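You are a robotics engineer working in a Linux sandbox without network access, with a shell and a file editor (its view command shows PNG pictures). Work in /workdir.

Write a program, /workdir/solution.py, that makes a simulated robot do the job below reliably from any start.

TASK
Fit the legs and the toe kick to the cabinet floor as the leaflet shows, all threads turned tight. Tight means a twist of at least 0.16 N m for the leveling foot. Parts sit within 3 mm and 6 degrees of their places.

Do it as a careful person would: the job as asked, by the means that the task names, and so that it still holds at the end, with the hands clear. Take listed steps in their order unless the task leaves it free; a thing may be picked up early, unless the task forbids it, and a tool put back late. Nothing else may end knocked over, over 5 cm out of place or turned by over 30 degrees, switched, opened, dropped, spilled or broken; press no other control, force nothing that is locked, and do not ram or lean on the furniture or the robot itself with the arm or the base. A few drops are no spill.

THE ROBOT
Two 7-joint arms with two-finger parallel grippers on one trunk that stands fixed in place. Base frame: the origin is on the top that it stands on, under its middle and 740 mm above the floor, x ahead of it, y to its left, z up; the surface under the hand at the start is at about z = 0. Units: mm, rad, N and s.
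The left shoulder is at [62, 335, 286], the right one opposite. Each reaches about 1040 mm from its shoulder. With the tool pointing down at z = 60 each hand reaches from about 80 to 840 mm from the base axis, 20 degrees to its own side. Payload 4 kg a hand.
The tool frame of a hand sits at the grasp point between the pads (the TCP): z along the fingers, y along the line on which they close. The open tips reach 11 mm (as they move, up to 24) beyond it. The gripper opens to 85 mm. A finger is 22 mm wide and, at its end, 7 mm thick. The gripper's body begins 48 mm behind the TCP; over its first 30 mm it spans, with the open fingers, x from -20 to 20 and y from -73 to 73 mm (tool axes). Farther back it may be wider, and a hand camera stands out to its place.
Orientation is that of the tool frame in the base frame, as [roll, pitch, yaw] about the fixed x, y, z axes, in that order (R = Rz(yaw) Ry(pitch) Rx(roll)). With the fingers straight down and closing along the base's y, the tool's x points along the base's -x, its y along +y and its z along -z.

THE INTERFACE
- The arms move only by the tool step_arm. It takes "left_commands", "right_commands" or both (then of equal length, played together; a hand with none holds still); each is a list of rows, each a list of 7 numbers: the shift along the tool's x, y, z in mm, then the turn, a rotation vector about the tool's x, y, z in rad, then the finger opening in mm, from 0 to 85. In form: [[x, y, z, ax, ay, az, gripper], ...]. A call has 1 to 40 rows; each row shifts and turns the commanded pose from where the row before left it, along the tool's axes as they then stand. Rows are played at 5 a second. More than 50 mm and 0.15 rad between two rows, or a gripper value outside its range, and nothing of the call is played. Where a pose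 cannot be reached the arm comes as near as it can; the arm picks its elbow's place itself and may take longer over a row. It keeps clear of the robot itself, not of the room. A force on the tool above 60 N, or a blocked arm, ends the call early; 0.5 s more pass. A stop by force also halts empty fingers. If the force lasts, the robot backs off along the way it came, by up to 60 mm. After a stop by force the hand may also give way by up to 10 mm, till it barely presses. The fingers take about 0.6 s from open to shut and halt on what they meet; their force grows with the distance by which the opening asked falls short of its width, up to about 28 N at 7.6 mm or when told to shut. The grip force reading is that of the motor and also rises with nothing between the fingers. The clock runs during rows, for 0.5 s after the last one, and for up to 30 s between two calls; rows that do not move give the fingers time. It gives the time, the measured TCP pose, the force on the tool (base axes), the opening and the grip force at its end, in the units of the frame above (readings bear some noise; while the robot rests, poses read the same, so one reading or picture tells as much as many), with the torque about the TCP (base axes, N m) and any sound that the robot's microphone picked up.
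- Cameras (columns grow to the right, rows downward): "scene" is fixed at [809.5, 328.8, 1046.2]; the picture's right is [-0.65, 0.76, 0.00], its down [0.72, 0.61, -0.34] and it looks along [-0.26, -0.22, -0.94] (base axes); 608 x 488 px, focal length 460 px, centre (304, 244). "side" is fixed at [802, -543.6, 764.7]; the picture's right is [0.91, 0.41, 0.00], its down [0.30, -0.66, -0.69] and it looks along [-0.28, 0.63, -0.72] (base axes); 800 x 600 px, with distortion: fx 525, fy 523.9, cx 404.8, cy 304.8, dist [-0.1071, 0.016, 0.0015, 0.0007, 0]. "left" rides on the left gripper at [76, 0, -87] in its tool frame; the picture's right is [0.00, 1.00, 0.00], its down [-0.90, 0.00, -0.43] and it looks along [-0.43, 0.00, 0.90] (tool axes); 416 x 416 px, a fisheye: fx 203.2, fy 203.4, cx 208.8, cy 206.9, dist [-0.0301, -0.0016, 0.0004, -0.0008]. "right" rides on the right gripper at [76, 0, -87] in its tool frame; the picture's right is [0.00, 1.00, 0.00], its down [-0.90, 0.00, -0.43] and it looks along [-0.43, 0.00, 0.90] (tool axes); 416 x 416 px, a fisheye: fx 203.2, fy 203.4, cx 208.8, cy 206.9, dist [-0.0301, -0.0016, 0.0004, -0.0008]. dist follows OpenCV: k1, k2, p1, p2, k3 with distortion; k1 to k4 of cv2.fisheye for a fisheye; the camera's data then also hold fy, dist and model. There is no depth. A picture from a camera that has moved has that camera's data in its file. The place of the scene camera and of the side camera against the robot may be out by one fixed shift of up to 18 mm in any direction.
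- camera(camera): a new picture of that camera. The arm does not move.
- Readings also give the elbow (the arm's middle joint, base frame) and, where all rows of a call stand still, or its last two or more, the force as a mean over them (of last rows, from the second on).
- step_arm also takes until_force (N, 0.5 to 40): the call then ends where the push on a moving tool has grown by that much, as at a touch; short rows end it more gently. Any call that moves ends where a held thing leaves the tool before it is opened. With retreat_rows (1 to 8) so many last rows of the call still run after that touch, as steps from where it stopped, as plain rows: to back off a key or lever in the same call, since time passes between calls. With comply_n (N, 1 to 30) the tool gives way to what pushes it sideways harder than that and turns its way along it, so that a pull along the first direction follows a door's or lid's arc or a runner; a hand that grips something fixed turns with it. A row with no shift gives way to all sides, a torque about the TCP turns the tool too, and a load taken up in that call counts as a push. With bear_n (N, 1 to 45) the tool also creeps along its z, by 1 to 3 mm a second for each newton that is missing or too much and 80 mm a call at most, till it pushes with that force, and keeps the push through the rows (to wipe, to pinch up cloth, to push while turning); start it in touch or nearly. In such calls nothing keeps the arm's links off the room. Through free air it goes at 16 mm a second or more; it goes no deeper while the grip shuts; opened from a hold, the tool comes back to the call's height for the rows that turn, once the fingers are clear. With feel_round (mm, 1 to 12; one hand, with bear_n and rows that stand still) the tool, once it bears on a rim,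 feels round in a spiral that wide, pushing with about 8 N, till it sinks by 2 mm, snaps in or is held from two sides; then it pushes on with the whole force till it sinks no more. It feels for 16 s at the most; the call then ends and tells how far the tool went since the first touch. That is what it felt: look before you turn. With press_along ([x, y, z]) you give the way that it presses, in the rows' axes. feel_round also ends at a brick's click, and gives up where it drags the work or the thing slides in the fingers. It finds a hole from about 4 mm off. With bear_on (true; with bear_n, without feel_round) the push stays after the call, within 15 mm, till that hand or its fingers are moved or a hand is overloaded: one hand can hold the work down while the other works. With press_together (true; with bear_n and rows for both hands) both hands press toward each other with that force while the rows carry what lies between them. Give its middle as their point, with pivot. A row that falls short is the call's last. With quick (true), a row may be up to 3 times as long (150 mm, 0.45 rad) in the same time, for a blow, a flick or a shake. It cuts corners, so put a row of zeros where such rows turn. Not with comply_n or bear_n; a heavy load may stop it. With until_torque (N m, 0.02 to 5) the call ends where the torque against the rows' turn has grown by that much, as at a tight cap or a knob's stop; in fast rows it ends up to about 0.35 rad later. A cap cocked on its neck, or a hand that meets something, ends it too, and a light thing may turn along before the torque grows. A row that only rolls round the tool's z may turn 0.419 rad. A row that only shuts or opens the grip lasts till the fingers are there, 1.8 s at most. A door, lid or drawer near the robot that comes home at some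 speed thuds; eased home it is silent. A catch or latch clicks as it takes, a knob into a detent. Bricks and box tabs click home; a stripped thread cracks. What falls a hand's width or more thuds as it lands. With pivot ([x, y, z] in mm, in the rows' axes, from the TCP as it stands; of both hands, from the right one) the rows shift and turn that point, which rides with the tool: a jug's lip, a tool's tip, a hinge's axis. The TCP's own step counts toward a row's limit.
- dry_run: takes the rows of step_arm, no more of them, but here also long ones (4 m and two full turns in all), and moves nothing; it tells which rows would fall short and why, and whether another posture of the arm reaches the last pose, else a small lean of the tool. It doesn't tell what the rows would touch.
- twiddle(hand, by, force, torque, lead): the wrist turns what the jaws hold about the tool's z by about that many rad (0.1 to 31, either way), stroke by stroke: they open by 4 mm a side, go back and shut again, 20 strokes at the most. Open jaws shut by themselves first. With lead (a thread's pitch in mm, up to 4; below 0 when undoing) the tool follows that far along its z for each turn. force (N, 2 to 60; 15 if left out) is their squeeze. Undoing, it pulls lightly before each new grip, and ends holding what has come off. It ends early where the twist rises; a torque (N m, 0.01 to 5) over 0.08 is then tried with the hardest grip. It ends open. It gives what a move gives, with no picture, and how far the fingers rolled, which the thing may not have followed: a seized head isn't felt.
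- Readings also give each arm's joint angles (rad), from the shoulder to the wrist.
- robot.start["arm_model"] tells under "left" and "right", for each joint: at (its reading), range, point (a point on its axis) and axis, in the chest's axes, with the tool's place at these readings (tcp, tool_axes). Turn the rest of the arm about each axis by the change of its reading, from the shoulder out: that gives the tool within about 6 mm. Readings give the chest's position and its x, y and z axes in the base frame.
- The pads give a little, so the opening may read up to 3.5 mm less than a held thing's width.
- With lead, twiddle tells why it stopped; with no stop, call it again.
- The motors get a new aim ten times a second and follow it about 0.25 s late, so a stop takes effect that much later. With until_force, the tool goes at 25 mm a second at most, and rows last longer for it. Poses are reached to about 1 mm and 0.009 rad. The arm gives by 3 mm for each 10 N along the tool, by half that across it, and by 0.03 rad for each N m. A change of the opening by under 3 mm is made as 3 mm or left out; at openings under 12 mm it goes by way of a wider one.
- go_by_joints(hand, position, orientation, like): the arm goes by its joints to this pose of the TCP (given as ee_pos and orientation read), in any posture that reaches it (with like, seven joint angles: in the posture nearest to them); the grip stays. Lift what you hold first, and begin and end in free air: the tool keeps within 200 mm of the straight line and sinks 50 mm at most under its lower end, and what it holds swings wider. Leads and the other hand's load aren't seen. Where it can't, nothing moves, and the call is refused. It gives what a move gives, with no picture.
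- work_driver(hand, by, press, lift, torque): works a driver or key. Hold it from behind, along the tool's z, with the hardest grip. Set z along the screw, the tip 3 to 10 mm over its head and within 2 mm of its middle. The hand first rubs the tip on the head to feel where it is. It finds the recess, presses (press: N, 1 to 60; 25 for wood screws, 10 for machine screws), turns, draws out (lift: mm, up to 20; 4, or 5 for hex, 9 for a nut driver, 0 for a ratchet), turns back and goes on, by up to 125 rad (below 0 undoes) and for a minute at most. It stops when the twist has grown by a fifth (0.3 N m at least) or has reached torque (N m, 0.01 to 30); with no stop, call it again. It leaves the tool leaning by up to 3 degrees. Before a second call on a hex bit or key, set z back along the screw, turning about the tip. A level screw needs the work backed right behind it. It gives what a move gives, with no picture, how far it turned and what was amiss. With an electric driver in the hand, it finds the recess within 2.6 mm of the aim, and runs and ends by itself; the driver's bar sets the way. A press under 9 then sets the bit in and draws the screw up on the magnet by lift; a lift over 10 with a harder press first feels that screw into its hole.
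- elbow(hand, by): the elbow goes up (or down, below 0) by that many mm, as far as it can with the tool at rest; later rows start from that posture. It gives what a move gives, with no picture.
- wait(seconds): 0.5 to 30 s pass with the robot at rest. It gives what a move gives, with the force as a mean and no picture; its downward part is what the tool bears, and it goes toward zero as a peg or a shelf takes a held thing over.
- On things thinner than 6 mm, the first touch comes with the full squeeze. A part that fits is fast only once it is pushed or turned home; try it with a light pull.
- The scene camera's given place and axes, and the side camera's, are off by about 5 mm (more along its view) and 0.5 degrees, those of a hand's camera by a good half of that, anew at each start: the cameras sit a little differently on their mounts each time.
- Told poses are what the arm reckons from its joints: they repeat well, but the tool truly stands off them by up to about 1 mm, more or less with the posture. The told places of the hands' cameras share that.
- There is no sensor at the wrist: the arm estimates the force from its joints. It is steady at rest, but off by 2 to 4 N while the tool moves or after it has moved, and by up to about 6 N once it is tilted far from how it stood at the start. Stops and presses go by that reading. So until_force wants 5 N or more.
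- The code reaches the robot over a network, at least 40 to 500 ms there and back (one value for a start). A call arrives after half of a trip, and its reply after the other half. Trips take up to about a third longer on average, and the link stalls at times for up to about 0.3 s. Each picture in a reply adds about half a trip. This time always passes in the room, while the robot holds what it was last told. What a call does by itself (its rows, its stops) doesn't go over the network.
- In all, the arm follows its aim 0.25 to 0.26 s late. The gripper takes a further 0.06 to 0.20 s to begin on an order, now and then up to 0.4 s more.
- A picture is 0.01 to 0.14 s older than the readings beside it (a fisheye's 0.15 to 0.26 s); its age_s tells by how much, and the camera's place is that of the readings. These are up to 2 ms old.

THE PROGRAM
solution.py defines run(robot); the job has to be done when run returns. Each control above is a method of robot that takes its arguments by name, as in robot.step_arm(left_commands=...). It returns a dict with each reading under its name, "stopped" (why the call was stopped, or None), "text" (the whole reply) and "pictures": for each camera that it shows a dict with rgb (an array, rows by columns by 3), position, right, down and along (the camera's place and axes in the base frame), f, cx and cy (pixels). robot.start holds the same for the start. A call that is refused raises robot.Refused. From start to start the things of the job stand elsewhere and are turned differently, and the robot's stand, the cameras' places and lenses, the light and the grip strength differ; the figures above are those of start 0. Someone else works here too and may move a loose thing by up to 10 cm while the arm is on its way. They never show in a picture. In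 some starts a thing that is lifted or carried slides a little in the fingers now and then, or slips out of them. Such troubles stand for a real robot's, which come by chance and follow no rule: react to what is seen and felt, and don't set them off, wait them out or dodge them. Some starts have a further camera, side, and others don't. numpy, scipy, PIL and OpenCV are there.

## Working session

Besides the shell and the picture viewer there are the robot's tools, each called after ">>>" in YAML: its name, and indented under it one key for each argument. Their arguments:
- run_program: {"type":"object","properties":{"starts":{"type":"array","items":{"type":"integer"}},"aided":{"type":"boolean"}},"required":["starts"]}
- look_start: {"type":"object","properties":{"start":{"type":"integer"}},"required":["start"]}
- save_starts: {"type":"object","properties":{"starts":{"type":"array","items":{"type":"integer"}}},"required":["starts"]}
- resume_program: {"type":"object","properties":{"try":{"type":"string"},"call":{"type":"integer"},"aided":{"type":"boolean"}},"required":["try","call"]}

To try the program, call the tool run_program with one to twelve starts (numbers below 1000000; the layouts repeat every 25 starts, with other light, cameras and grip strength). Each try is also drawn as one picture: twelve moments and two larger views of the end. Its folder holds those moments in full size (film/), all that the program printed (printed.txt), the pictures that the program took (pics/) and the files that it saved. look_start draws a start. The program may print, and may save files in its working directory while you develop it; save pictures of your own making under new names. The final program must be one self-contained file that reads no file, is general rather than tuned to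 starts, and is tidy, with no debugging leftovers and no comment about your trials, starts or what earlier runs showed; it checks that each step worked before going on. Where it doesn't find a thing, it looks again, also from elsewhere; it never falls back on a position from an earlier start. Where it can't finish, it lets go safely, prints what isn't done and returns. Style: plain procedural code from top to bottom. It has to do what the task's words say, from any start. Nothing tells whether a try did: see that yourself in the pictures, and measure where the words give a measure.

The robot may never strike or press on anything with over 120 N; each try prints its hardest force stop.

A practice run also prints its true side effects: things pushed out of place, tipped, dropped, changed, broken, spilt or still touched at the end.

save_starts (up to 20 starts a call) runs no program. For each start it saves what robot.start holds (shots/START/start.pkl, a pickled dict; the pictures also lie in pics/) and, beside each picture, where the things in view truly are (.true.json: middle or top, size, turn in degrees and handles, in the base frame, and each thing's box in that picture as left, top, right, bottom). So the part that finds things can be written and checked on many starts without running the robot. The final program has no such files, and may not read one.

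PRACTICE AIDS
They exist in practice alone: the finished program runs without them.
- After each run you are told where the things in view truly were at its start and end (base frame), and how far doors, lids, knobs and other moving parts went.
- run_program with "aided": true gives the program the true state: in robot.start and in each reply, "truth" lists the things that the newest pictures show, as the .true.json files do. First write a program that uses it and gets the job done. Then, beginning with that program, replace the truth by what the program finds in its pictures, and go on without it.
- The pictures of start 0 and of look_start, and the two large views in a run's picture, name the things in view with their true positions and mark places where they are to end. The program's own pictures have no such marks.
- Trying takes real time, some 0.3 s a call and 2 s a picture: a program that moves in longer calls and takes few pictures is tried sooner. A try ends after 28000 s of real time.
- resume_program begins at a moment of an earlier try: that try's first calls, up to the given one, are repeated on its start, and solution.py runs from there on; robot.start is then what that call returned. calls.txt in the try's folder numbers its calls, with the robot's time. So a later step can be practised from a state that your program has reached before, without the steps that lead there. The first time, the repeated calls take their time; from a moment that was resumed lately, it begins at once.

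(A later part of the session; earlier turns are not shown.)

>>> run_program:
  starts: [28,32,33,45,26,30,27,39]
  aided: true

```text
start 28: the program ran to its end; ended at 1596 s after 545 calls; force stops 0; side effects: none; picture: runs/024_start28/film.png
truly, at the start (base frame, mm): cabinet floor middle [519.0, -45.0, 23.0], turned 90.0 degrees; leg tube middle [355.0, -313.0, 45.0], turned -60.0 degrees; leg tube middle [653.0, -328.0, 45.0], turned -78.0 degrees; leg tube middle [465.0, -365.0, 49.0], turned 90.0 degrees; leg tube middle [604.0, -487.0, 45.0], turned 141.0 degrees; toe kick ring middle [597.0, 390.0, 44.0], turned 90.0 degrees; toe kick ring middle [512.0, 390.0, 44.0], turned 90.0 degrees; toe kick board middle [385.0, 295.0, 77.0], turned 90.0 degrees; leveling foot middle [307.0, 337.0, 24.0], turned 83.0 degrees; leveling foot middle [600.0, 305.0, 27.0], turned 90.0 degrees; leveling foot middle [218.0, 272.0, 21.0], turned -136.0 degrees; leveling foot middle [515.0, 305.0, 27.0], turned 90.0 degrees; cabinet leg leaflet middle [205.0, -36.0, 133.0], turned 92.0 degrees; foot rack middle [500.0, 305.0, 26.0], turned 90.0 degrees; leg stand middle [510.0, -320.0, 10.0], turned 90.0 degrees
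truly, at the end (base frame, mm): cabinet floor middle [519.0, -45.0, 23.0], turned 90.0 degrees; leg tube middle [446.0, 59.0, 63.0], turned -91.0 degrees; leg tube middle [590.0, 60.0, 63.0], turned -90.0 degrees; leg tube middle [592.0, -150.0, 63.0], turned 179.0 degrees; leg tube middle [448.0, -151.0, 63.0], turned -91.0 degrees; toe kick ring middle [600.0, -150.0, 50.0], turned 91.0 degrees; toe kick ring middle [597.0, 60.0, 50.0], turned 91.0 degrees; toe kick board middle [630.0, -45.0, 61.0], turned 91.0 degrees; leveling foot middle [446.0, 59.0, 101.0], turned -138.0 degrees; leveling foot middle [592.0, -150.0, 101.0], turned 104.0 degrees; leveling foot middle [590.0, 60.0, 101.0], turned 135.0 degrees; leveling foot middle [448.0, -151.0, 101.0], turned 88.0 degrees; foot rack middle [500.0, 305.0, 26.0], turned 90.0 degrees; leg stand middle [510.0, -319.0, 10.0], turned 90.0 degrees
time 1596.0 calls 545 cpu 281

start 32: the program ran to its end; ended at 596 s after 272 calls; force stops 0; side effects: none; picture: runs/024_start32/film.png
truly, at the start (base frame, mm): cabinet floor middle [504.0, -25.0, 23.0], turned 90.0 degrees; leg tube middle [339.0, -237.0, 45.0], turned 99.0 degrees; leg tube middle [644.0, -262.0, 45.0], turned 54.0 degrees; leg tube middle [465.0, -365.0, 49.0], turned 90.0 degrees; leg tube middle [678.0, -55.0, 45.0], turned 114.0 degrees; toe kick ring middle [597.0, 390.0, 44.0], turned 90.0 degrees; toe kick ring middle [512.0, 390.0, 44.0], turned 90.0 degrees; toe kick board middle [385.0, 295.0, 77.0], turned 90.0 degrees; leveling foot middle [600.0, 220.0, 27.0], turned 90.0 degrees; leveling foot middle [600.0, 305.0, 27.0], turned 90.0 degrees; leveling foot middle [562.0, 509.0, 21.0], turned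 60.0 degrees; leveling foot middle [515.0, 305.0, 27.0], turned 90.0 degrees; foot rack middle [500.0, 305.0, 26.0], turned 90.0 degrees; cabinet leg leaflet middle [193.0, -22.0, 133.0], turned 88.0 degrees; leg stand middle [510.0, -320.0, 10.0], turned 90.0 degrees
truly, at the end (base frame, mm): cabinet floor middle [433.0, -28.0, 23.0], turned 90.0 degrees; leg tube middle [362.0, -133.0, 63.0], turned 90.0 degrees; leg tube middle [360.0, 76.0, 63.0], turned 90.0 degrees; leg tube middle [505.0, 77.0, 63.0], turned -180.0 degrees; leg tube middle [615.0, -74.0, 16.0], turned -53.0 degrees; toe kick ring middle [597.0, 390.0, 44.0], turned 90.0 degrees; toe kick ring middle [512.0, 390.0, 44.0], turned 90.0 degrees; toe kick board middle [385.0, 295.0, 77.0], turned 90.0 degrees; leveling foot middle [600.0, 220.0, 27.0], turned 90.0 degrees; leveling foot middle [600.0, 305.0, 27.0], turned 90.0 degrees; leveling foot middle [562.0, 509.0, 21.0], turned 60.0 degrees; leveling foot middle [515.0, 305.0, 27.0], turned 90.0 degrees; foot rack middle [500.0, 305.0, 26.0], turned 90.0 degrees; leg stand middle [510.0, -320.0, 10.0], turned 90.0 degrees
Not done: tube 1
Not done: ring 1
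Not done: ring 0
Not done: foot 3
Not done: foot 1
Not done: foot 2
Not done: foot 0
Not done: board 0
time 596.1 calls 272 cpu 150

start 33: the program ran to its end; ended at 1973 s after 676 calls; force stops 0; side effects: none; picture: runs/024_start33/film.png
truly, at the start (base frame, mm): cabinet floor middle [484.0, -28.0, 23.0], turned 91.0 degrees; leg tube middle [355.0, -386.0, 45.0], turned -56.0 degrees; leg tube middle [648.0, -242.0, 45.0], turned 169.0 degrees; leg tube middle [465.0, -365.0, 49.0], turned 90.0 degrees; leg tube middle [587.0, -488.0, 45.0], turned 99.0 degrees; toe kick ring middle [597.0, 390.0, 44.0], turned 90.0 degrees; toe kick ring middle [512.0, 390.0, 44.0], turned 90.0 degrees; toe kick board middle [385.0, 295.0, 77.0], turned 90.0 degrees; leveling foot middle [430.0, 519.0, 21.0], turned -20.0 degrees; leveling foot middle [663.0, 326.0, 25.0], turned 18.0 degrees; leveling foot middle [289.0, 275.0, 21.0], turned 112.0 degrees; leveling foot middle [515.0, 305.0, 27.0], turned 90.0 degrees; foot rack middle [500.0, 305.0, 26.0], turned 90.0 degrees; cabinet leg leaflet middle [207.0, -30.0, 133.0], turned 92.0 degrees; leg stand middle [510.0, -320.0, 10.0], turned 90.0 degrees
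truly, at the end (base frame, mm): cabinet floor middle [484.0, -28.0, 23.0], turned 91.0 degrees; leg tube middle [413.0, -134.0, 63.0], turned -90.0 degrees; leg tube middle [555.0, 78.0, 63.0], turned -89.0 degrees; leg tube middle [557.0, -132.0, 63.0], turned 91.0 degrees; leg tube middle [410.0, 76.0, 63.0], turned 180.0 degrees; toe kick ring middle [564.0, -132.0, 50.0], turned -90.0 degrees; toe kick ring middle [563.0, 78.0, 50.0], turned 90.0 degrees; toe kick board middle [594.0, -26.0, 61.0], turned 90.0 degrees; leveling foot middle [557.0, -132.0, 101.0], turned -15.0 degrees; leveling foot middle [555.0, 78.0, 101.0], turned 79.0 degrees; leveling foot middle [410.0, 76.0, 101.0], turned 28.0 degrees; leveling foot middle [413.0, -134.0, 101.0], turned 76.0 degrees; foot rack middle [500.0, 305.0, 26.0], turned 90.0 degrees; leg stand middle [510.0, -320.0, 10.0], turned 90.0 degrees
time 1973.0 calls 676 cpu 555

start 45: the program ran to its end; ended at 3510 s after 983 calls; force stops 0; side effects: none; picture: runs/024_start45/film.png
truly, at the start (base frame, mm): cabinet floor middle [523.0, -28.0, 23.0], turned 86.0 degrees; leg tube middle [659.0, -224.0, 45.0], turned 161.0 degrees; leg tube middle [325.0, -264.0, 45.0], turned 77.0 degrees; leg tube middle [469.0, -370.0, 49.0], turned 85.0 degrees; leg tube middle [658.0, -315.0, 45.0], turned 98.0 degrees; toe kick ring middle [592.0, 395.0, 44.0], turned 91.0 degrees; toe kick ring middle [507.0, 393.0, 44.0], turned 91.0 degrees; toe kick board middle [381.0, 296.0, 77.0], turned 91.0 degrees; leveling foot middle [319.0, 284.0, 18.0], turned 84.0 degrees; leveling foot middle [596.0, 310.0, 27.0], turned 91.0 degrees; leveling foot middle [512.0, 223.0, 27.0], turned 91.0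 degrees; leveling foot middle [511.0, 308.0, 27.0], turned 91.0 degrees; foot rack middle [496.0, 308.0, 26.0], turned 91.0 degrees; leg stand middle [518.0, -329.0, 10.0], turned 85.0 degrees; cabinet leg leaflet middle [188.0, -5.0, 133.0], turned 86.0 degrees
truly, at the end (base frame, mm): cabinet floor middle [523.0, -28.0, 23.0], turned 86.0 degrees; leg tube middle [602.0, 71.0, 63.0], turned 176.0 degrees; leg tube middle [444.0, -128.0, 63.0], turned 86.0 degrees; leg tube middle [587.0, -138.0, 63.0], turned 176.0 degrees; leg tube middle [459.0, 81.0, 63.0], turned 176.0 degrees; toe kick ring middle [610.0, 71.0, 50.0], turned 86.0 degrees; toe kick ring middle [595.0, -139.0, 50.0], turned 85.0 degrees; toe kick board middle [381.0, 297.0, 77.0], turned 91.0 degrees; leveling foot middle [602.0, 71.0, 101.0], turned -50.0 degrees; leveling foot middle [587.0, -138.0, 101.0], turned -18.0 degrees; leveling foot middle [592.0, 143.0, 18.0], turned -72.0 degrees; leveling foot middle [444.0, -128.0, 101.0], turned 68.0 degrees; foot rack middle [496.0, 308.0, 26.0], turned 91.0 degrees; leg stand middle [518.0, -329.0, 10.0], turned 85.0 degrees
Not done: foot 2
Not done: board 0
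time 3509.4 calls 983 cpu 2462

start 26: the program ran to its end; ended at 1602 s after 608 calls; force stops 0; side effects: none; picture: runs/024_start26/film.png
truly, at the start (base frame, mm): cabinet floor middle [495.0, -43.0, 23.0], turned 91.0 degrees; leg tube middle [649.0, -337.0, 45.0], turned 153.0 degrees; leg tube middle [676.0, -230.0, 45.0], turned -59.0 degrees; leg tube middle [465.0, -365.0, 49.0], turned 90.0 degrees; leg tube middle [329.0, -394.0, 16.0], turned 96.0 degrees; toe kick ring middle [598.0, 390.0, 44.0], turned 90.0 degrees; toe kick ring middle [513.0, 390.0, 44.0], turned 90.0 degrees; toe kick board middle [385.0, 295.0, 77.0], turned 90.0 degrees; leveling foot middle [661.0, 210.0, 26.0], turned -167.0 degrees; leveling foot middle [527.0, 470.0, 21.0], turned -2.0 degrees; leveling foot middle [320.0, 247.0, 18.0], turned 73.0 degrees; leveling foot middle [515.0, 305.0, 27.0], turned 90.0 degrees; foot rack middle [500.0, 305.0, 26.0], turned 90.0 degrees; cabinet leg leaflet middle [203.0, -50.0, 133.0], turned 89.0 degrees; leg stand middle [510.0, -320.0, 10.0], turned 90.0 degrees
truly, at the end (base frame, mm): cabinet floor middle [495.0, -43.0, 23.0], turned 91.0 degrees; leg tube middle [422.0, 60.0, 63.0], turned -178.0 degrees; leg tube middle [566.0, 62.0, 63.0], turned -89.0 degrees; leg tube middle [569.0, -147.0, 63.0], turned -179.0 degrees; leg tube middle [425.0, -150.0, 63.0], turned -180.0 degrees; toe kick ring middle [577.0, -147.0, 50.0], turned 91.0 degrees; toe kick ring middle [573.0, 63.0, 50.0], turned 91.0 degrees; toe kick board middle [606.0, -42.0, 61.0], turned 91.0 degrees; leveling foot middle [569.0, -147.0, 101.0], turned 169.0 degrees; leveling foot middle [425.0, -150.0, 101.0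], turned -148.0 degrees; leveling foot middle [422.0, 60.0, 101.0], turned 18.0 degrees; leveling foot middle [566.0, 62.0, 101.0], turned -178.0 degrees; foot rack middle [500.0, 305.0, 26.0], turned 90.0 degrees; leg stand middle [510.0, -320.0, 10.0], turned 90.0 degrees
time 1601.8 calls 608 cpu 164

start 30: the program ran to its end; ended at 4081 s after 1422 calls; force stops 0; side effects: lg foot1 on the floor; picture: runs/024_start30/film.png
truly, at the start (base frame, mm): cabinet floor middle [508.0, -39.0, 23.0], turned 89.0 degrees; leg tube middle [270.0, -301.0, 45.0], turned -79.0 degrees; leg tube middle [658.0, -361.0, 45.0], turned 139.0 degrees; leg tube middle [465.0, -365.0, 49.0], turned 90.0 degrees; leg tube middle [538.0, -482.0, 45.0], turned 16.0 degrees; toe kick ring middle [598.0, 390.0, 44.0], turned 90.0 degrees; toe kick ring middle [513.0, 390.0, 44.0], turned 90.0 degrees; toe kick board middle [385.0, 295.0, 77.0], turned 90.0 degrees; leveling foot middle [292.0, 275.0, 21.0], turned -82.0 degrees; leveling foot middle [600.0, 305.0, 27.0], turned 90.0 degrees; leveling foot middle [515.0, 220.0, 27.0], turned 90.0 degrees; leveling foot middle [515.0, 305.0, 27.0], turned 90.0 degrees; foot rack middle [500.0, 305.0, 26.0], turned 90.0 degrees; leg stand middle [510.0, -320.0, 10.0], turned 90.0 degrees; cabinet leg leaflet middle [189.0, -5.0, 133.0], turned 96.0 degrees
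truly, at the end (base frame, mm): 
Not done: foot 0
Not done: foot 2
Not done: board 0
time 4081.2 calls 1422 cpu 2628

start 27: the program ran to its end; ended at 1852 s after 729 calls; force stops 0; side effects: none; picture: runs/024_start27/film.png
truly, at the start (base frame, mm): cabinet floor middle [462.0, 11.0, 23.0], turned 91.0 degrees; leg tube middle [211.0, -316.0, 45.0], turned -72.0 degrees; leg tube middle [617.0, -249.0, 45.0], turned -176.0 degrees; leg tube middle [420.0, -302.0, 49.0], turned 90.0 degrees; leg tube middle [354.0, -396.0, 45.0], turned 11.0 degrees; toe kick ring middle [547.0, 440.0, 44.0], turned 90.0 degrees; toe kick ring middle [462.0, 440.0, 44.0], turned 90.0 degrees; toe kick board middle [335.0, 345.0, 77.0], turned 90.0 degrees; leveling foot middle [233.0, 347.0, 21.0], turned 81.0 degrees; leveling foot middle [482.0, 526.0, 21.0], turned -3.0 degrees; leveling foot middle [583.0, 568.0, 21.0], turned -86.0 degrees; leveling foot middle [465.0, 355.0, 27.0], turned 90.0 degrees; cabinet leg leaflet middle [181.0, -8.0, 133.0], turned 86.0 degrees; foot rack middle [450.0, 355.0, 26.0], turned 90.0 degrees; leg stand middle [464.0, -256.0, 10.0], turned 90.0 degrees
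truly, at the end (base frame, mm): cabinet floor middle [462.0, 12.0, 23.0], turned 91.0 degrees; leg tube middle [391.0, -94.0, 63.0], turned -89.0 degrees; leg tube middle [532.0, 117.0, 63.0], turned -178.0 degrees; leg tube middle [388.0, 116.0, 63.0], turned -89.0 degrees; leg tube middle [535.0, -93.0, 63.0], turned -91.0 degrees; toe kick ring middle [540.0, 118.0, 50.0], turned 90.0 degrees; toe kick ring middle [542.0, -92.0, 50.0], turned 91.0 degrees; toe kick board middle [319.0, 345.0, 84.0], turned 90.0 degrees; leveling foot middle [388.0, 116.0, 101.0], turned 31.0 degrees; leveling foot middle [391.0, -94.0, 101.0], turned -87.0 degrees; leveling foot middle [535.0, -93.0, 101.0], turned -106.0 degrees; leveling foot middle [532.0, 117.0, 101.0], turned 76.0 degrees; foot rack middle [450.0, 355.0, 26.0], turned 90.0 degrees; leg stand middle [464.0, -256.0, 10.0], turned 90.0 degrees
Not done: board 0
time 1851.5 calls 729 cpu 238

start 39: the program ran to its end; ended at 1927 s after 681 calls; force stops 0; side effects: none; picture: runs/024_start39/film.png
truly, at the start (base frame, mm): cabinet floor middle [510.0, -20.0, 23.0], turned 90.0 degrees; leg tube middle [637.0, -306.0, 45.0], turned 11.0 degrees; leg tube middle [676.0, -224.0, 45.0], turned 80.0 degrees; leg tube middle [461.0, -343.0, 49.0], turned 94.0 degrees; leg tube middle [679.0, 16.0, 45.0], turned 13.0 degrees; toe kick ring middle [597.0, 390.0, 44.0], turned 90.0 degrees; toe kick ring middle [512.0, 390.0, 44.0], turned 90.0 degrees; toe kick board middle [385.0, 295.0, 77.0], turned 90.0 degrees; leveling foot middle [541.0, 519.0, 21.0], turned -162.0 degrees; leveling foot middle [600.0, 305.0, 27.0], turned 90.0 degrees; leveling foot middle [315.0, 249.0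, 24.0], turned -96.0 degrees; leveling foot middle [515.0, 305.0, 27.0], turned 90.0 degrees; leg stand middle [503.0, -295.0, 10.0], turned 94.0 degrees; cabinet leg leaflet middle [199.0, -48.0, 133.0], turned 80.0 degrees; foot rack middle [500.0, 305.0, 26.0], turned 90.0 degrees
truly, at the end (base frame, mm): cabinet floor middle [510.0, -20.0, 23.0], turned 90.0 degrees; leg tube middle [582.0, -125.0, 63.0], turned -179.0 degrees; leg tube middle [438.0, 85.0, 63.0], turned 179.0 degrees; leg tube middle [582.0, 85.0, 63.0], turned -179.0 degrees; leg tube middle [437.0, -125.0, 63.0], turned -90.0 degrees; toe kick ring middle [589.0, -125.0, 50.0], turned 90.0 degrees; toe kick ring middle [589.0, 85.0, 50.0], turned 90.0 degrees; toe kick board middle [620.0, -20.0, 61.0], turned 90.0 degrees; leveling foot middle [582.0, -125.0, 101.0], turned -164.0 degrees; leveling foot middle [437.0, -125.0, 101.0], turned -44.0 degrees; leveling foot middle [438.0, 85.0, 101.0], turned -133.0 degrees; leveling foot middle [582.0, 85.0, 101.0], turned 74.0 degrees; foot rack middle [500.0, 305.0, 26.0], turned 90.0 degrees; leg stand middle [503.0, -295.0, 10.0], turned 94.0 degrees
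time 1927.1 calls 681 cpu 336
```

```bash
cd /workdir; ls; ls runs | tail -20; wc -l src/*; cat dev/lg.sh; cat dev/ev.sh; cat mk.sh
```

```text
dev
lst.py
m_scene.png
mk.sh
pics
runs
shots
solution.py
src
start0
v.png
v2.png
v3.png
022_start44
022_start45
022_start49
022_start52
023_start26
023_start27
023_start34
023_start36
023_start39
023_start44
023_start45
023_start49
024_start26
024_start27
024_start28
024_start30
024_start32
024_start33
024_start39
024_start45
  151 src/a_geometry.py
  111 src/b_things.py
  188 src/c_sight.py
  226 src/d_search.py
  116 src/e_motion.py
  253 src/f_plans.py
  227 src/g_looks.py
  489 src/h_job.py
 1761 total
#!/bin/sh
# lg.sh run from_t to_t [width]
awk -v a=$2 -v b=$3 '{t=substr($0,2,6)+0} t>=a&&t<=b' /workdir/runs/*$1/log.txt | grep -v "find_big\|fit rack\|fit stand\|fit leaflet\|> push_in\|< measure_in\|> confirm\|> insert\|> take\|fit sockets.* m0\.[5-9]" | sed 's/truetilt/tt/; s/step_arm //; s/stopped in row/row/; s/ (\(left\|right\) hand)//; s/< lower.*) \([0-9] [0-9]* =>\)/lower \1/; s/  */ /g; s/\[ /[/g' | cut -c1-${4:-170}
#!/bin/sh
# notable events of runs
for d in /workdir/runs/$1_*; do echo "== $(basename $d)"; grep -E "left the tool|REFUSED|TRAVEL FAILED|< take => False|< insert => False|< confirm => False|hang_board => False|> survey|> search_near|> lay_down|> set_down|thud|crack|Traceback" $d/log.txt | sed 's/  */ /g; s/; the commanded.*//' | grep -v "TRAVEL FAILED.*left the tool" | tail -n +2 | cut -c1-${2:-110} | head -${3:-14}; done
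#!/bin/sh
cd /workdir; cat src/[a-z]_*.py "$@" > solution.py; python3 -m pyflakes solution.py 2>/dev/null | head; python3 -c "import ast;ast.parse(open('/workdir/solution.py').read())"
```

```bash
cd /workdir; cat src/h_job.py
```

```text
# ---------------------------------------------------------------- handling the parts

def settle(job, hand, goal):
    """A straight move that is corrected till the tool stands where it should."""
    for _ in range(3):
        stop = move(job, hand, goal, step=15)
        if stop or np.linalg.norm((tool_pose(job, hand) - goal)[:3, 3]) < 0.5:
            return stop
    return None


def holds(job, plan):
    return abs(job["last"][plan["hand"] + "_grip_width"] - plan["width"] + 0.5) < 4


def loaded(job, hand):
    """Whether the fingers are shut on anything."""
    return job["opening"][hand] == 0 and job["last"][hand + "_grip_width"] > 4


def pose_in_hand(job, hand, part):
    part["pose"] = tool_pose(job, hand) @ part["held"]
    return part["pose"]


def let_go(job, hand, opening):
    set_fingers(job, hand, opening)
    return move(job, hand, backed(tool_pose(job, hand), APPROACH), step=15)


def grip(job, part, plan):
    """Looks at a part once more and shuts the fingers on it. False if they do not hold it."""
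    hand, kind = plan["hand"], part["kind"]
    if travel(job, hand, backed(part["pose"] @ plan["grip"], APPROACH), plan["opening"]):
        return False
    slack = (1.5, 1.5, 0.3, 0.05, 0.05, 0.3) if kind == "board" else (1.5, 1.5, 0.3, 0.5, 0.5, 2)
    pose, matched = fit(kind, part["pose"], [look(job, hand)], slack, others(job, part))
    if matched < 0.35:
        return False
    tool = pose @ plan["grip"]
    if move(job, hand, backed(tool, 35), step=15) or move(job, hand, tool, step=4, until_force=12):
        move(job, hand, backed(tool, APPROACH), step=15)
        return False
    if np.linalg.norm((tool_pose(job, hand) - tool)[:3, 3]) > 1:
        move(job, hand, tool)
    miss = (inverse(tool) @ tool_pose(job, hand))[:3, 3]
    part["held"] = frame(-miss * (1, 0, 1)) @ inverse(plan["grip"])      # the pads centre it
    set_fingers(job, hand, 0)
    if not holds(job, plan):
        let_go(job, hand, plan["opening"])
        return False
    return True


def take(job, part, plan):
    """Grips a part and lifts it. False if the hand does not hold it afterwards."""
    if not grip(job, part, plan):
        return False
    move(job, plan["hand"], shifted(tool_pose(job, plan["hand"]), Z * 80), step=12)
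    pose_in_hand(job, plan["hand"], part)
    return holds(job, plan)


def measure_in_hand(job, hand, part, view):
    """Updates how the part sits between the fingers; it may have slid or tipped in them."""
    between_pads, expected = view["tool"] @ frame((0, 0, 10)), pose_in_hand(job, hand, part)
    close = (1.5, 0.7, 1.5, 0.7, 1.5, 3), between_pads, (4, 4, 3, 2.5, 2.5)
    wide = (5, 0.7, 8, 0.7, 10, 5), between_pads, (14, 8, 5, 3, 2.5)
    ways = [view["tool"][:3, 2]] + [-Z] * int(view["tool"][2, 2] > -0.98)
    guesses = [(expected, close), (expected, wide)]
    guesses += [(shifted(expected, way * drop), search)
                for drop, search in ((5, close), (10, close), (12, wide)) for way in ways]
    guesses += [(between_pads @ turned(Y, tip) @ inverse(between_pads) @ expected, wide) for tip in (16, -16)]
    tries = []
    for guess, search in guesses:
        pose, matched = refine("held ring" if part["kind"] == "ring" else part["kind"], guess, [view],
                               others(job, part), *search)
        tries.append((matched + 0.06 * (not tries), pose))
        if matched > 0.75:
            break
    matched, pose = max(tries, key=lambda tried: tried[0])
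    if part["kind"] == "tube" and unit((view["camera"] - pose)[:3, 3]) @ pose[:3, 2] > 0.85:
        pose = turned_like(pose, expected)      # seen from behind, the barrel hides the tenon
    if matched > 0.45:
        part["held"] = inverse(view["tool"]) @ pose
    return pose_in_hand(job, hand, part)


def sight_target(job, part, plan, goal):
    """Carries the part over its goal (floor's frame) and measures both. False if that fails."""
    hand = plan["hand"]
    for _ in range(2):
        hover = hover_over(job["floor"]["pose"] @ goal @ inverse(part["held"]), part["kind"])
        stop = travel(job, hand, hover, load=part)
        pose_in_hand(job, hand, part)
        if stop or not holds(job, plan):
            return None
        view = look(job, hand)
        if part["kind"] != "board":
            measure_in_hand(job, hand, part, view)
        if follow_floor(job, hand, view, part):
            return view
    return None


def lower(job, hand, part, pose, step, force):
    """Lowers the held part towards a pose, till it touches. Returns how far short of it it stays."""
    move(job, hand, pose @ inverse(part["held"]), step=step, until_force=force)
    return pose_in_hand(job, hand, part)[2, 3] - pose[2, 3]


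def find_mouth(job, hand, part, mouth):
    """Leads the held part into the mouth of its place. Returns whether it has gone in.

    Rubbing round would tip a ring in the fingers and rock a tube, so rings and feet dab round first.
    """
    for count in range(9 if part["kind"] in ("ring", "foot") else 1):
        aim = shifted(mouth, apply(turned(Z, 137.5 * count), 1.1 * np.sqrt(count) * X))
        if settle(job, hand, shifted(aim, Z * 5) @ inverse(part["held"])):
            return False
        if lower(job, hand, part, shifted(aim, -Z * 9), 2, 6) < (3.5 if part["kind"] == "tube" else 5):
            return True
    if part["kind"] != "ring":
        tool = tool_pose(job, hand)
        play(job, hand, [tool] * 10, bear_n=10, feel_round=3, press_along=(-tool[2, :3]).tolist())
    return pose_in_hand(job, hand, part)[2, 3] < mouth[2, 3] - 2.5


def push_in(job, hand, part, mouth, seat):
    """Pushes the held part through the mouth of its place. Returns how far over its seat it ends."""
    if find_mouth(job, hand, part, mouth):
        felt = (part["pose"] - mouth)[:3, 3] * (0.5, 0.5, 0)
        for _ in range(3):
            if part["pose"][2, 3] > seat[2, 3] + 12:
                lower(job, hand, part, shifted(seat, felt + Z * 9), 4, 9)
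            if lower(job, hand, part, shifted(seat, felt - Z * 2), 2, 8) < 4 or part["kind"] == "foot":
                break
    return pose_in_hand(job, hand, part)[2, 3] - seat[2, 3]


def insert(job, part, plan, socket):
    """Fits the held tube, ring or foot and lets go. If it fails, the hand may still hold the part."""
    hand, kind = plan["hand"], part["kind"]
    goal = inverse(job["floor"]["pose"]) @ plan["goal"]
    for twist in (0, 0, 6, -6, 12, -12) if kind == "tube" else (0, 0, 2, -2):
        view = sight_target(job, part, plan, goal)
        if view is None:
            return False
        seat = job["floor"]["pose"] @ goal
        if kind != "ring":
            period = 90 if kind == "tube" else 1
            seat = seat @ turned(Z, period * round(yaw_of(inverse(seat) @ part["pose"]) / period))
        seat = seat @ turned(Z, twist)
        mouth = shifted(seat, Z * TRAVEL_IN[kind])
        if kind != "tube":
            tube = fitted(job, "tube", socket)
            tube["pose"], matched = fit("tube", tube["pose"], [view], (0.5, 0.5, 0.3, 1.5, 1.5, 0.01),
                                        others(job, tube), frame(apply(tube["pose"], (0, 0, 11))),
                                        (7, 5, 3, 2.5, 2.5))
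            if matched < 0.4 and not tube.get("rechecked"):
                tube["doubted"] = True
                return False
            mouth[:2, 3] = apply(tube["pose"], (0, 0, TUBE_LENGTH))[:2]
            seat[:2, 3] = apply(tube["pose"], (0, 0, seat[2, 3] - PANEL_TOP))[:2]
        height = push_in(job, hand, part, mouth, seat)
        if not holds(job, plan):
            return False
        if height < (3 if kind == "tube" else TRAVEL_IN[kind] - 7):     # a pull would draw the tube out
            part["pose"], part["socket"] = seat, socket
            let_go(job, hand, plan["release"])
            return True
        move(job, hand, shifted(tool_pose(job, hand), Z * (mouth[2, 3] + 25 - part["pose"][2, 3])), step=6)
    return False


def round_its_tube(job, ring, socket):
    """Whether a ring is well down its tube, and can be turned home there."""
    offset = inverse(seat_of(job, "ring", socket)) @ ring["pose"]
    return np.linalg.norm(offset[:2, 3]) < 6 and offset[2, 3] < 45 and abs(yaw_of(offset)) < 70


def turn_home(job, ring, plan, socket):
    """Turns the gripped ring round its tube till the lug is over its place, pushes it down and lets go."""
    hand, seat = plan["hand"], seat_of(job, "ring", socket)
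    seat[:2, 3] = pose_in_hand(job, hand, ring)[:2, 3]
    over = shifted(seat, Z * max(8, ring["pose"][2, 3] - SOCKET_TOP))
    play(job, hand, [pose @ inverse(ring["held"]) for pose in line(ring["pose"], over, 2)], until_force=12)
    lower(job, hand, ring, shifted(seat, -Z * 2), 2, 8)
    ring["pose"], ring["socket"] = seat, socket
    let_go(job, hand, plan["release"])
    return True


def in_seat(job, part, socket):
    kind = part["kind"]
    offset = inverse(seat_of(job, kind, socket)) @ shifted(part["pose"], Z * THREAD * part.get("tight", 0))
    return (np.linalg.norm(apply(offset, MARKS[kind]) - MARKS[kind], axis=1).max() < 3.5
            and tilt_of(offset) < 5 and (kind != "ring" or abs(yaw_of(offset)) < 6))


def confirm(job, hand, part, views=()):
    """Whether a fitted part is seen in its seat; looks from elsewhere in doubt."""
    kind, views = part["kind"], list(views)
    for count in (1, 2, 3):
        if len(views) < count:
            views = look_at(job, hand, apply(part["pose"], MARKS[kind][count % len(MARKS[kind])]), views, part)
        if len(views) < len(MARKS[kind]):
            continue
        check_floor(job, views)
        slack = (1.5, 1.5, 1, 0.5, 0.2, 2) if kind == "board" else (1.5, 1.5, 3, 1.5, 1.5, 4)
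        pose, matched = fit(kind, part["pose"], views, slack, others(job, part), reaches=(7, 5, 3, 2.5, 2.5))
        if matched > 0.4:
            part["pose"] = pose
            if in_seat(job, part, part["socket"]):
                return True
    return False


def set_down(job, part, plan, goal):
    """Lowers the held part onto what is under the goal, or under the hand if it cannot get there."""
    hand = plan["hand"]
    above = shifted(goal, Z * 70) @ inverse(part["held"])
    if travel(job, hand, above, load=part) or move(job, hand, shifted(above, -Z * 40), step=15):
        goal = shifted(pose_in_hand(job, hand, part), -Z * part["pose"][2, 3])
    if loaded(job, hand):
        lower(job, hand, part, shifted(goal, -Z * 10), 3, 7)
    let_go(job, hand, plan["opening"])


def lay_down(job, part, plan):
    """Sets the held part down at the plan's goal. If it fails, the hand may still hold the part."""
    hand = plan["hand"]
    stop = travel(job, hand, shifted(plan["goal"], Z * 70) @ inverse(part["held"]), load=part)
    pose_in_hand(job, hand, part)
    if stop or not holds(job, plan):
        return False
    measure_in_hand(job, hand, part, look(job, hand))
    if lower(job, hand, part, shifted(plan["goal"], -Z * 10), 4, 7) > 20:
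        move(job, hand, shifted(tool_pose(job, hand), Z * 60), step=12)
        return False
    let_go(job, hand, plan["release"])
    return True


def tighten(job, foot):
    """Screws a foot that stands in its bore in, and notes whether it ends tight and at its depth."""
    tools = np.array([pointing_down(foot["pose"][:3, 3] + (0, 0, 46), heading) for heading in range(0, 360, 15)])
    costs = {hand: strain(job["arms"][hand], backed(tools, APPROACH))
             + np.abs(posture(job["arms"][hand], tools)[:, 6]) / 10 for hand in HANDS}
    hand = min(HANDS, key=lambda hand: costs[hand].min() - 0.3 * (hand == foot["seen by"]))
    work_with(job, hand)
    tool = tools[costs[hand].argmin()]
    if travel(job, hand, backed(tool, APPROACH), 70):
        return
    view = look(job, hand)
    if not follow_floor(job, hand, view):
        return
    foot["pose"], matched = refine("foot", foot["pose"], [view], others(job, foot), (3, 3, 1, 1, 1, 12))
    if matched < 0.4:
        foot["doubted"] = True
        return
    tool[:3, 3] = apply(foot["pose"], (0, 0, 35)) + (0, 0, 11)
    if move(job, hand, backed(tool, 25), step=15) or move(job, hand, tool, step=4, until_force=12):
        move(job, hand, backed(tool, APPROACH), step=15)
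        return
    settle(job, hand, tool)
    for _ in range(3):
        stop = order(job, "twiddle", hand=hand, by=25, force=20, torque=0.25, lead=4)
        tight = "rose to the torque" in job["last"]["text"]
        if tight or stop:
            break
    foot["pose"] = shifted(foot["pose"], Z * (tool_pose(job, hand) - tool)[2, 3])
    let_go(job, hand, 70)
    foot["tight"] = tight
    foot["tight"] = tight and confirm(job, hand, foot, [look(job, hand)])


def slots_of(job):
    return np.array([apply(fitted(job, "ring", socket)["pose"], SLOT) for socket in (0, 1)])


def stand_board(job, board, plan):
    """Stands the held board on the panel before the rings, which levels it, and measures it there
    against the ring that the camera sees. Returns that ring's socket, or None."""
    hand, front = plan["hand"], seat_of(job, "board", 0) @ frame((12, 0, 0))
    for height in (pose_in_hand(job, hand, board)[2, 3] - PANEL_TOP, 30):
        if move(job, hand, shifted(front, Z * height) @ inverse(board["held"]), step=12):
            return None
    if lower(job, hand, board, shifted(front, -Z * 12), 2, 6) > 35 or not holds(job, plan):
        return None
    view = look(job, hand)
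    level = frame((*board["pose"][:2, 3], PANEL_TOP)) @ turned(Z, yaw_of(board["pose"]))
    level = fit("board", level, [view], (0.7, 0.01, 0.5, 0.05, 0.1, 0.3), others(job, board),
                level @ frame((0, 0, 70)))[0]
    tries = [fit("hooks", level @ frame((0, along, 0)), [view], (0.01, 3, 0.01, 0.01, 0.01, 0.01),
                 others(job, board) + [{"kind": "slab", "pose": level}], level)
             for along in (0, -5, 5, -10, 10)]
    board["pose"] = tries[np.argmax([matched for _, matched in tries] + 0.1 * np.eye(len(tries))[0])][0]
    board["held"] = inverse(view["tool"]) @ board["pose"]
    socket = np.linalg.norm(slots_of(job) - view["camera"][:3, 3], axis=1).argmin()
    ring = fitted(job, "ring", socket)
    pose, matched = fit("ring", ring["pose"], [view], (1, 1, 0.1, 0.1, 0.1, 1), others(job, ring))
    if matched > 0.3:
        shift_floor(job, shifted(job["floor"]["pose"], apply(pose, SLOT) - slots_of(job)[socket]))
    return socket


def hang_board(job, board, plan):
    """Hooks the held board into the rings and lets go. If it fails, the hand may still hold it."""
    hand = plan["hand"]
    if sight_target(job, board, plan, inverse(job["floor"]["pose"]) @ plan["goal"]) is None:
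        return False
    for twist in (0, 0.3, -0.3, 0.6, -0.6, 0):
        socket = stand_board(job, board, plan)
        if socket is None:
            break
        slots = slots_of(job)
        along = slots[0] - slots[1]
        heading = np.degrees(np.arctan2(-along[0], along[1]))
        tongue = (-13.7, np.linalg.norm(along) / 2 * (1 - 2 * socket), 0)
        seat = frame((*slots[socket, :2], PANEL_TOP)) @ turned(Z, heading + twist) @ frame(np.negative(tongue))
        move(job, hand, shifted(tool_pose(job, hand), Z * (TONGUE + 7)), step=8)
        drawn_out = seat @ frame((1.5, 0, 0))       # so that the hooks' plates pass the lugs
        if push_in(job, hand, board, shifted(seat @ frame((0.2, 0, 0)), Z * TONGUE), drawn_out) < 3:
            move(job, hand, shifted(tool_pose(job, hand), (seat - board["pose"])[:3, 3] * (1, 1, 0)))
            board["pose"], board["socket"] = seat, 0
            let_go(job, hand, plan["release"])
            return True
        move(job, hand, shifted(seat, Z * 32) @ inverse(board["held"]), step=5)
    if holds(job, plan):
        move(job, hand, seat_of(job, "board", 0) @ frame((12, 0, 32)) @ inverse(board["held"]), step=12)
        move(job, hand, shifted(tool_pose(job, hand), Z * 110), step=15)
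    return False


# ---------------------------------------------------------------- the job

ATTEMPTS = {"tube": 14, "ring": 14, "foot": 14, "tighten": 7, "board": 7, "search": 3}


def shove(job, part):
    """Pushes a part that no grip is free on into the open, and finds it again."""
    hand, tool, shift = next(shoves(job, part), (None, None, None))
    if hand is None:
        survey(job)
        return
    work_with(job, hand)
    if not travel(job, hand, backed(tool, APPROACH), 0):
        if not move(job, hand, tool, step=4, until_force=10):
            move(job, hand, shifted(tool, shift), step=3, until_force=10)
            move(job, hand, shifted(tool_pose(job, hand), -4 * unit(shift)))
        move(job, hand, backed(tool_pose(job, hand), APPROACH), step=15)
    set_fingers(job, hand, 40)
    search_near(job, hand, part)


def choose(job, kind, socket):
    """The loose part that is best taken next, its plan if any, and whether that ends in the seat.

    A part that lies on the floor panel comes first, as it may be in the way.
    """
    parts = [part for part in loose(job, kind) if top_below([job["floor"]], middle_of(part))] or loose(job, kind)
    for stage, goal_lists in enumerate(zip(*(stages(job, part, socket) for part in parts))):
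        options = []
        for part, goals in zip(parts, goal_lists):
            failures = part.get("failures", 0)
            ways = list(itertools.islice(plans(job, part, goals), 1 + 6 * (failures // 2))) if goals else []
            if ways:
                options.append((ways[-1]["cost"] + failures - 0.7 * ("seen by" in part), part, ways[-1]))
        if options:
            return (*min(options, key=lambda option: option[0])[1:], stage == 0)
    return parts[job["random"].integers(len(parts))], None, False


def bring(job, part, plan, socket):
    """Brings a part to its seat and lets go. If it fails, the hand may still hold the part."""
    if part["kind"] == "board":
        return take(job, part, plan) and hang_board(job, part, plan)
    if part["kind"] == "ring" and round_its_tube(job, part, socket):
        return grip(job, part, plan) and turn_home(job, part, plan, socket)
    return take(job, part, plan) and insert(job, part, plan, socket)


def rings_seated(job, hand):
    """Measures the rings, which the work on the feet may have shaken out of their seats."""
    rings = [fitted(job, "ring", socket) for socket in (0, 1)]
    for ring in rings:
        ring["doubted"] = not confirm(job, hand, ring) and not ring.pop("rechecked", False)
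    return not any(ring["doubted"] for ring in rings)


def fit_part(job, kind, socket):
    """One attempt at bringing a part of this kind to its seat, or nearer to it."""
    for _ in range(4):
        part, plan, direct = choose(job, kind, socket)
        hand = plan["hand"] if plan else nearer_hand(part)
        if part.get("seen by") == hand:
            break
        inspect(job, hand, part)
        if not loose(job, kind):
            return
    else:
        return
    if plan is None:
        shove(job, part)
        return
    origin = part["pose"]
    work_with(job, hand)
    if kind == "board" and not rings_seated(job, hand):
        return
    if direct and bring(job, part, plan, socket):
        if confirm(job, hand, part, [look(job, hand)]):
            return
        del part["socket"]
    if direct or not (take(job, part, plan) and lay_down(job, part, plan)):
        part["failures"] = part.get("failures", 0) + 1
    if loaded(job, hand):
        set_down(job, part, plan, origin)
    elif job["opening"][hand] == 0:
        let_go(job, hand, plan["release"])
    inspect(job, hand, part)


def recheck(job):
    """Looks again at the fitted parts that are in doubt, and takes note of parts that fell into a seat."""
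    for part in [part for part in job["things"] if part.pop("doubted", False)]:
        hand = nearer_hand(part)
        work_with(job, hand)
        part["rechecked"] = confirm(job, hand, part)
        if not part["rechecked"] and "tight" not in part:
            del part["socket"]
            inspect(job, hand, part)
    for kind, count in NEEDED.items():
        for part, socket in itertools.product(loose(job, kind), range(count)):
            if in_seat(job, part, socket) and not fitted(job, kind, socket):
                part["socket"], part["rechecked"] = socket, True


def open_steps(job):
    """What is still to do, in the leaflet's order; the socket farthest from the parts comes first."""
    steps = []
    for kind, count in NEEDED.items():
        source = np.mean([middle_of(part) for part in loose(job, kind)] or [np.zeros(3)], axis=0)
        if kind == "foot":
            steps += [("tighten", part["socket"]) for part in job["things"]
                      if part["kind"] == "foot" and "socket" in part and not part.get("tight")]
        steps += sorted([(kind, socket) for socket in range(count) if not fitted(job, kind, socket)],
                        key=lambda step: -np.linalg.norm(seat_of(job, *step)[:3, 3] - source))
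    return steps


def prepare(robot):
    """The job's state after the first survey."""
    floor = {"kind": "floor", "pose": frame((0, 0, -1000))}
    job = {"robot": robot, "last": robot.start, "opening": {hand: 85.0 for hand in HANDS},
           "arms": {hand: arm_of(robot.start, hand) for hand in HANDS}, "floor": floor,
           "mounts": {hand: np.eye(4) for hand in HANDS}, "wood": {}, "calibrated": False,
           "random": np.random.default_rng(0)}
    job["things"] = [floor] + [{"kind": "arm base", "pose": frame(arm["shoulder"] * (1, 1, 0))}
                               for arm in job["arms"].values()]
    for hand in HANDS:
        park(job, hand)
    for _ in range(3):
        if missing_kinds(job) or not job["calibrated"]:
            survey(job)
    return job


def run(robot):
    job, attempts = prepare(robot), {}
    while job["calibrated"] and open_steps(job):
        kind, socket = open_steps(job)[0]
        action = kind if kind == "tighten" or loose(job, kind) else "search"
        count = attempts[action, kind, socket] = attempts.get((action, kind, socket), 0) + 1
        if count > ATTEMPTS[action]:
            break
        if action == "search" or count % 5 == 0:
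            survey(job)
        elif action == "tighten":
            tighten(job, fitted(job, "foot", socket))
        else:
            fit_part(job, kind, socket)
        recheck(job)
    for hand in HANDS:
        park(job, hand)
    for kind, socket in open_steps(job):
        print("Not done:", kind, socket)
```

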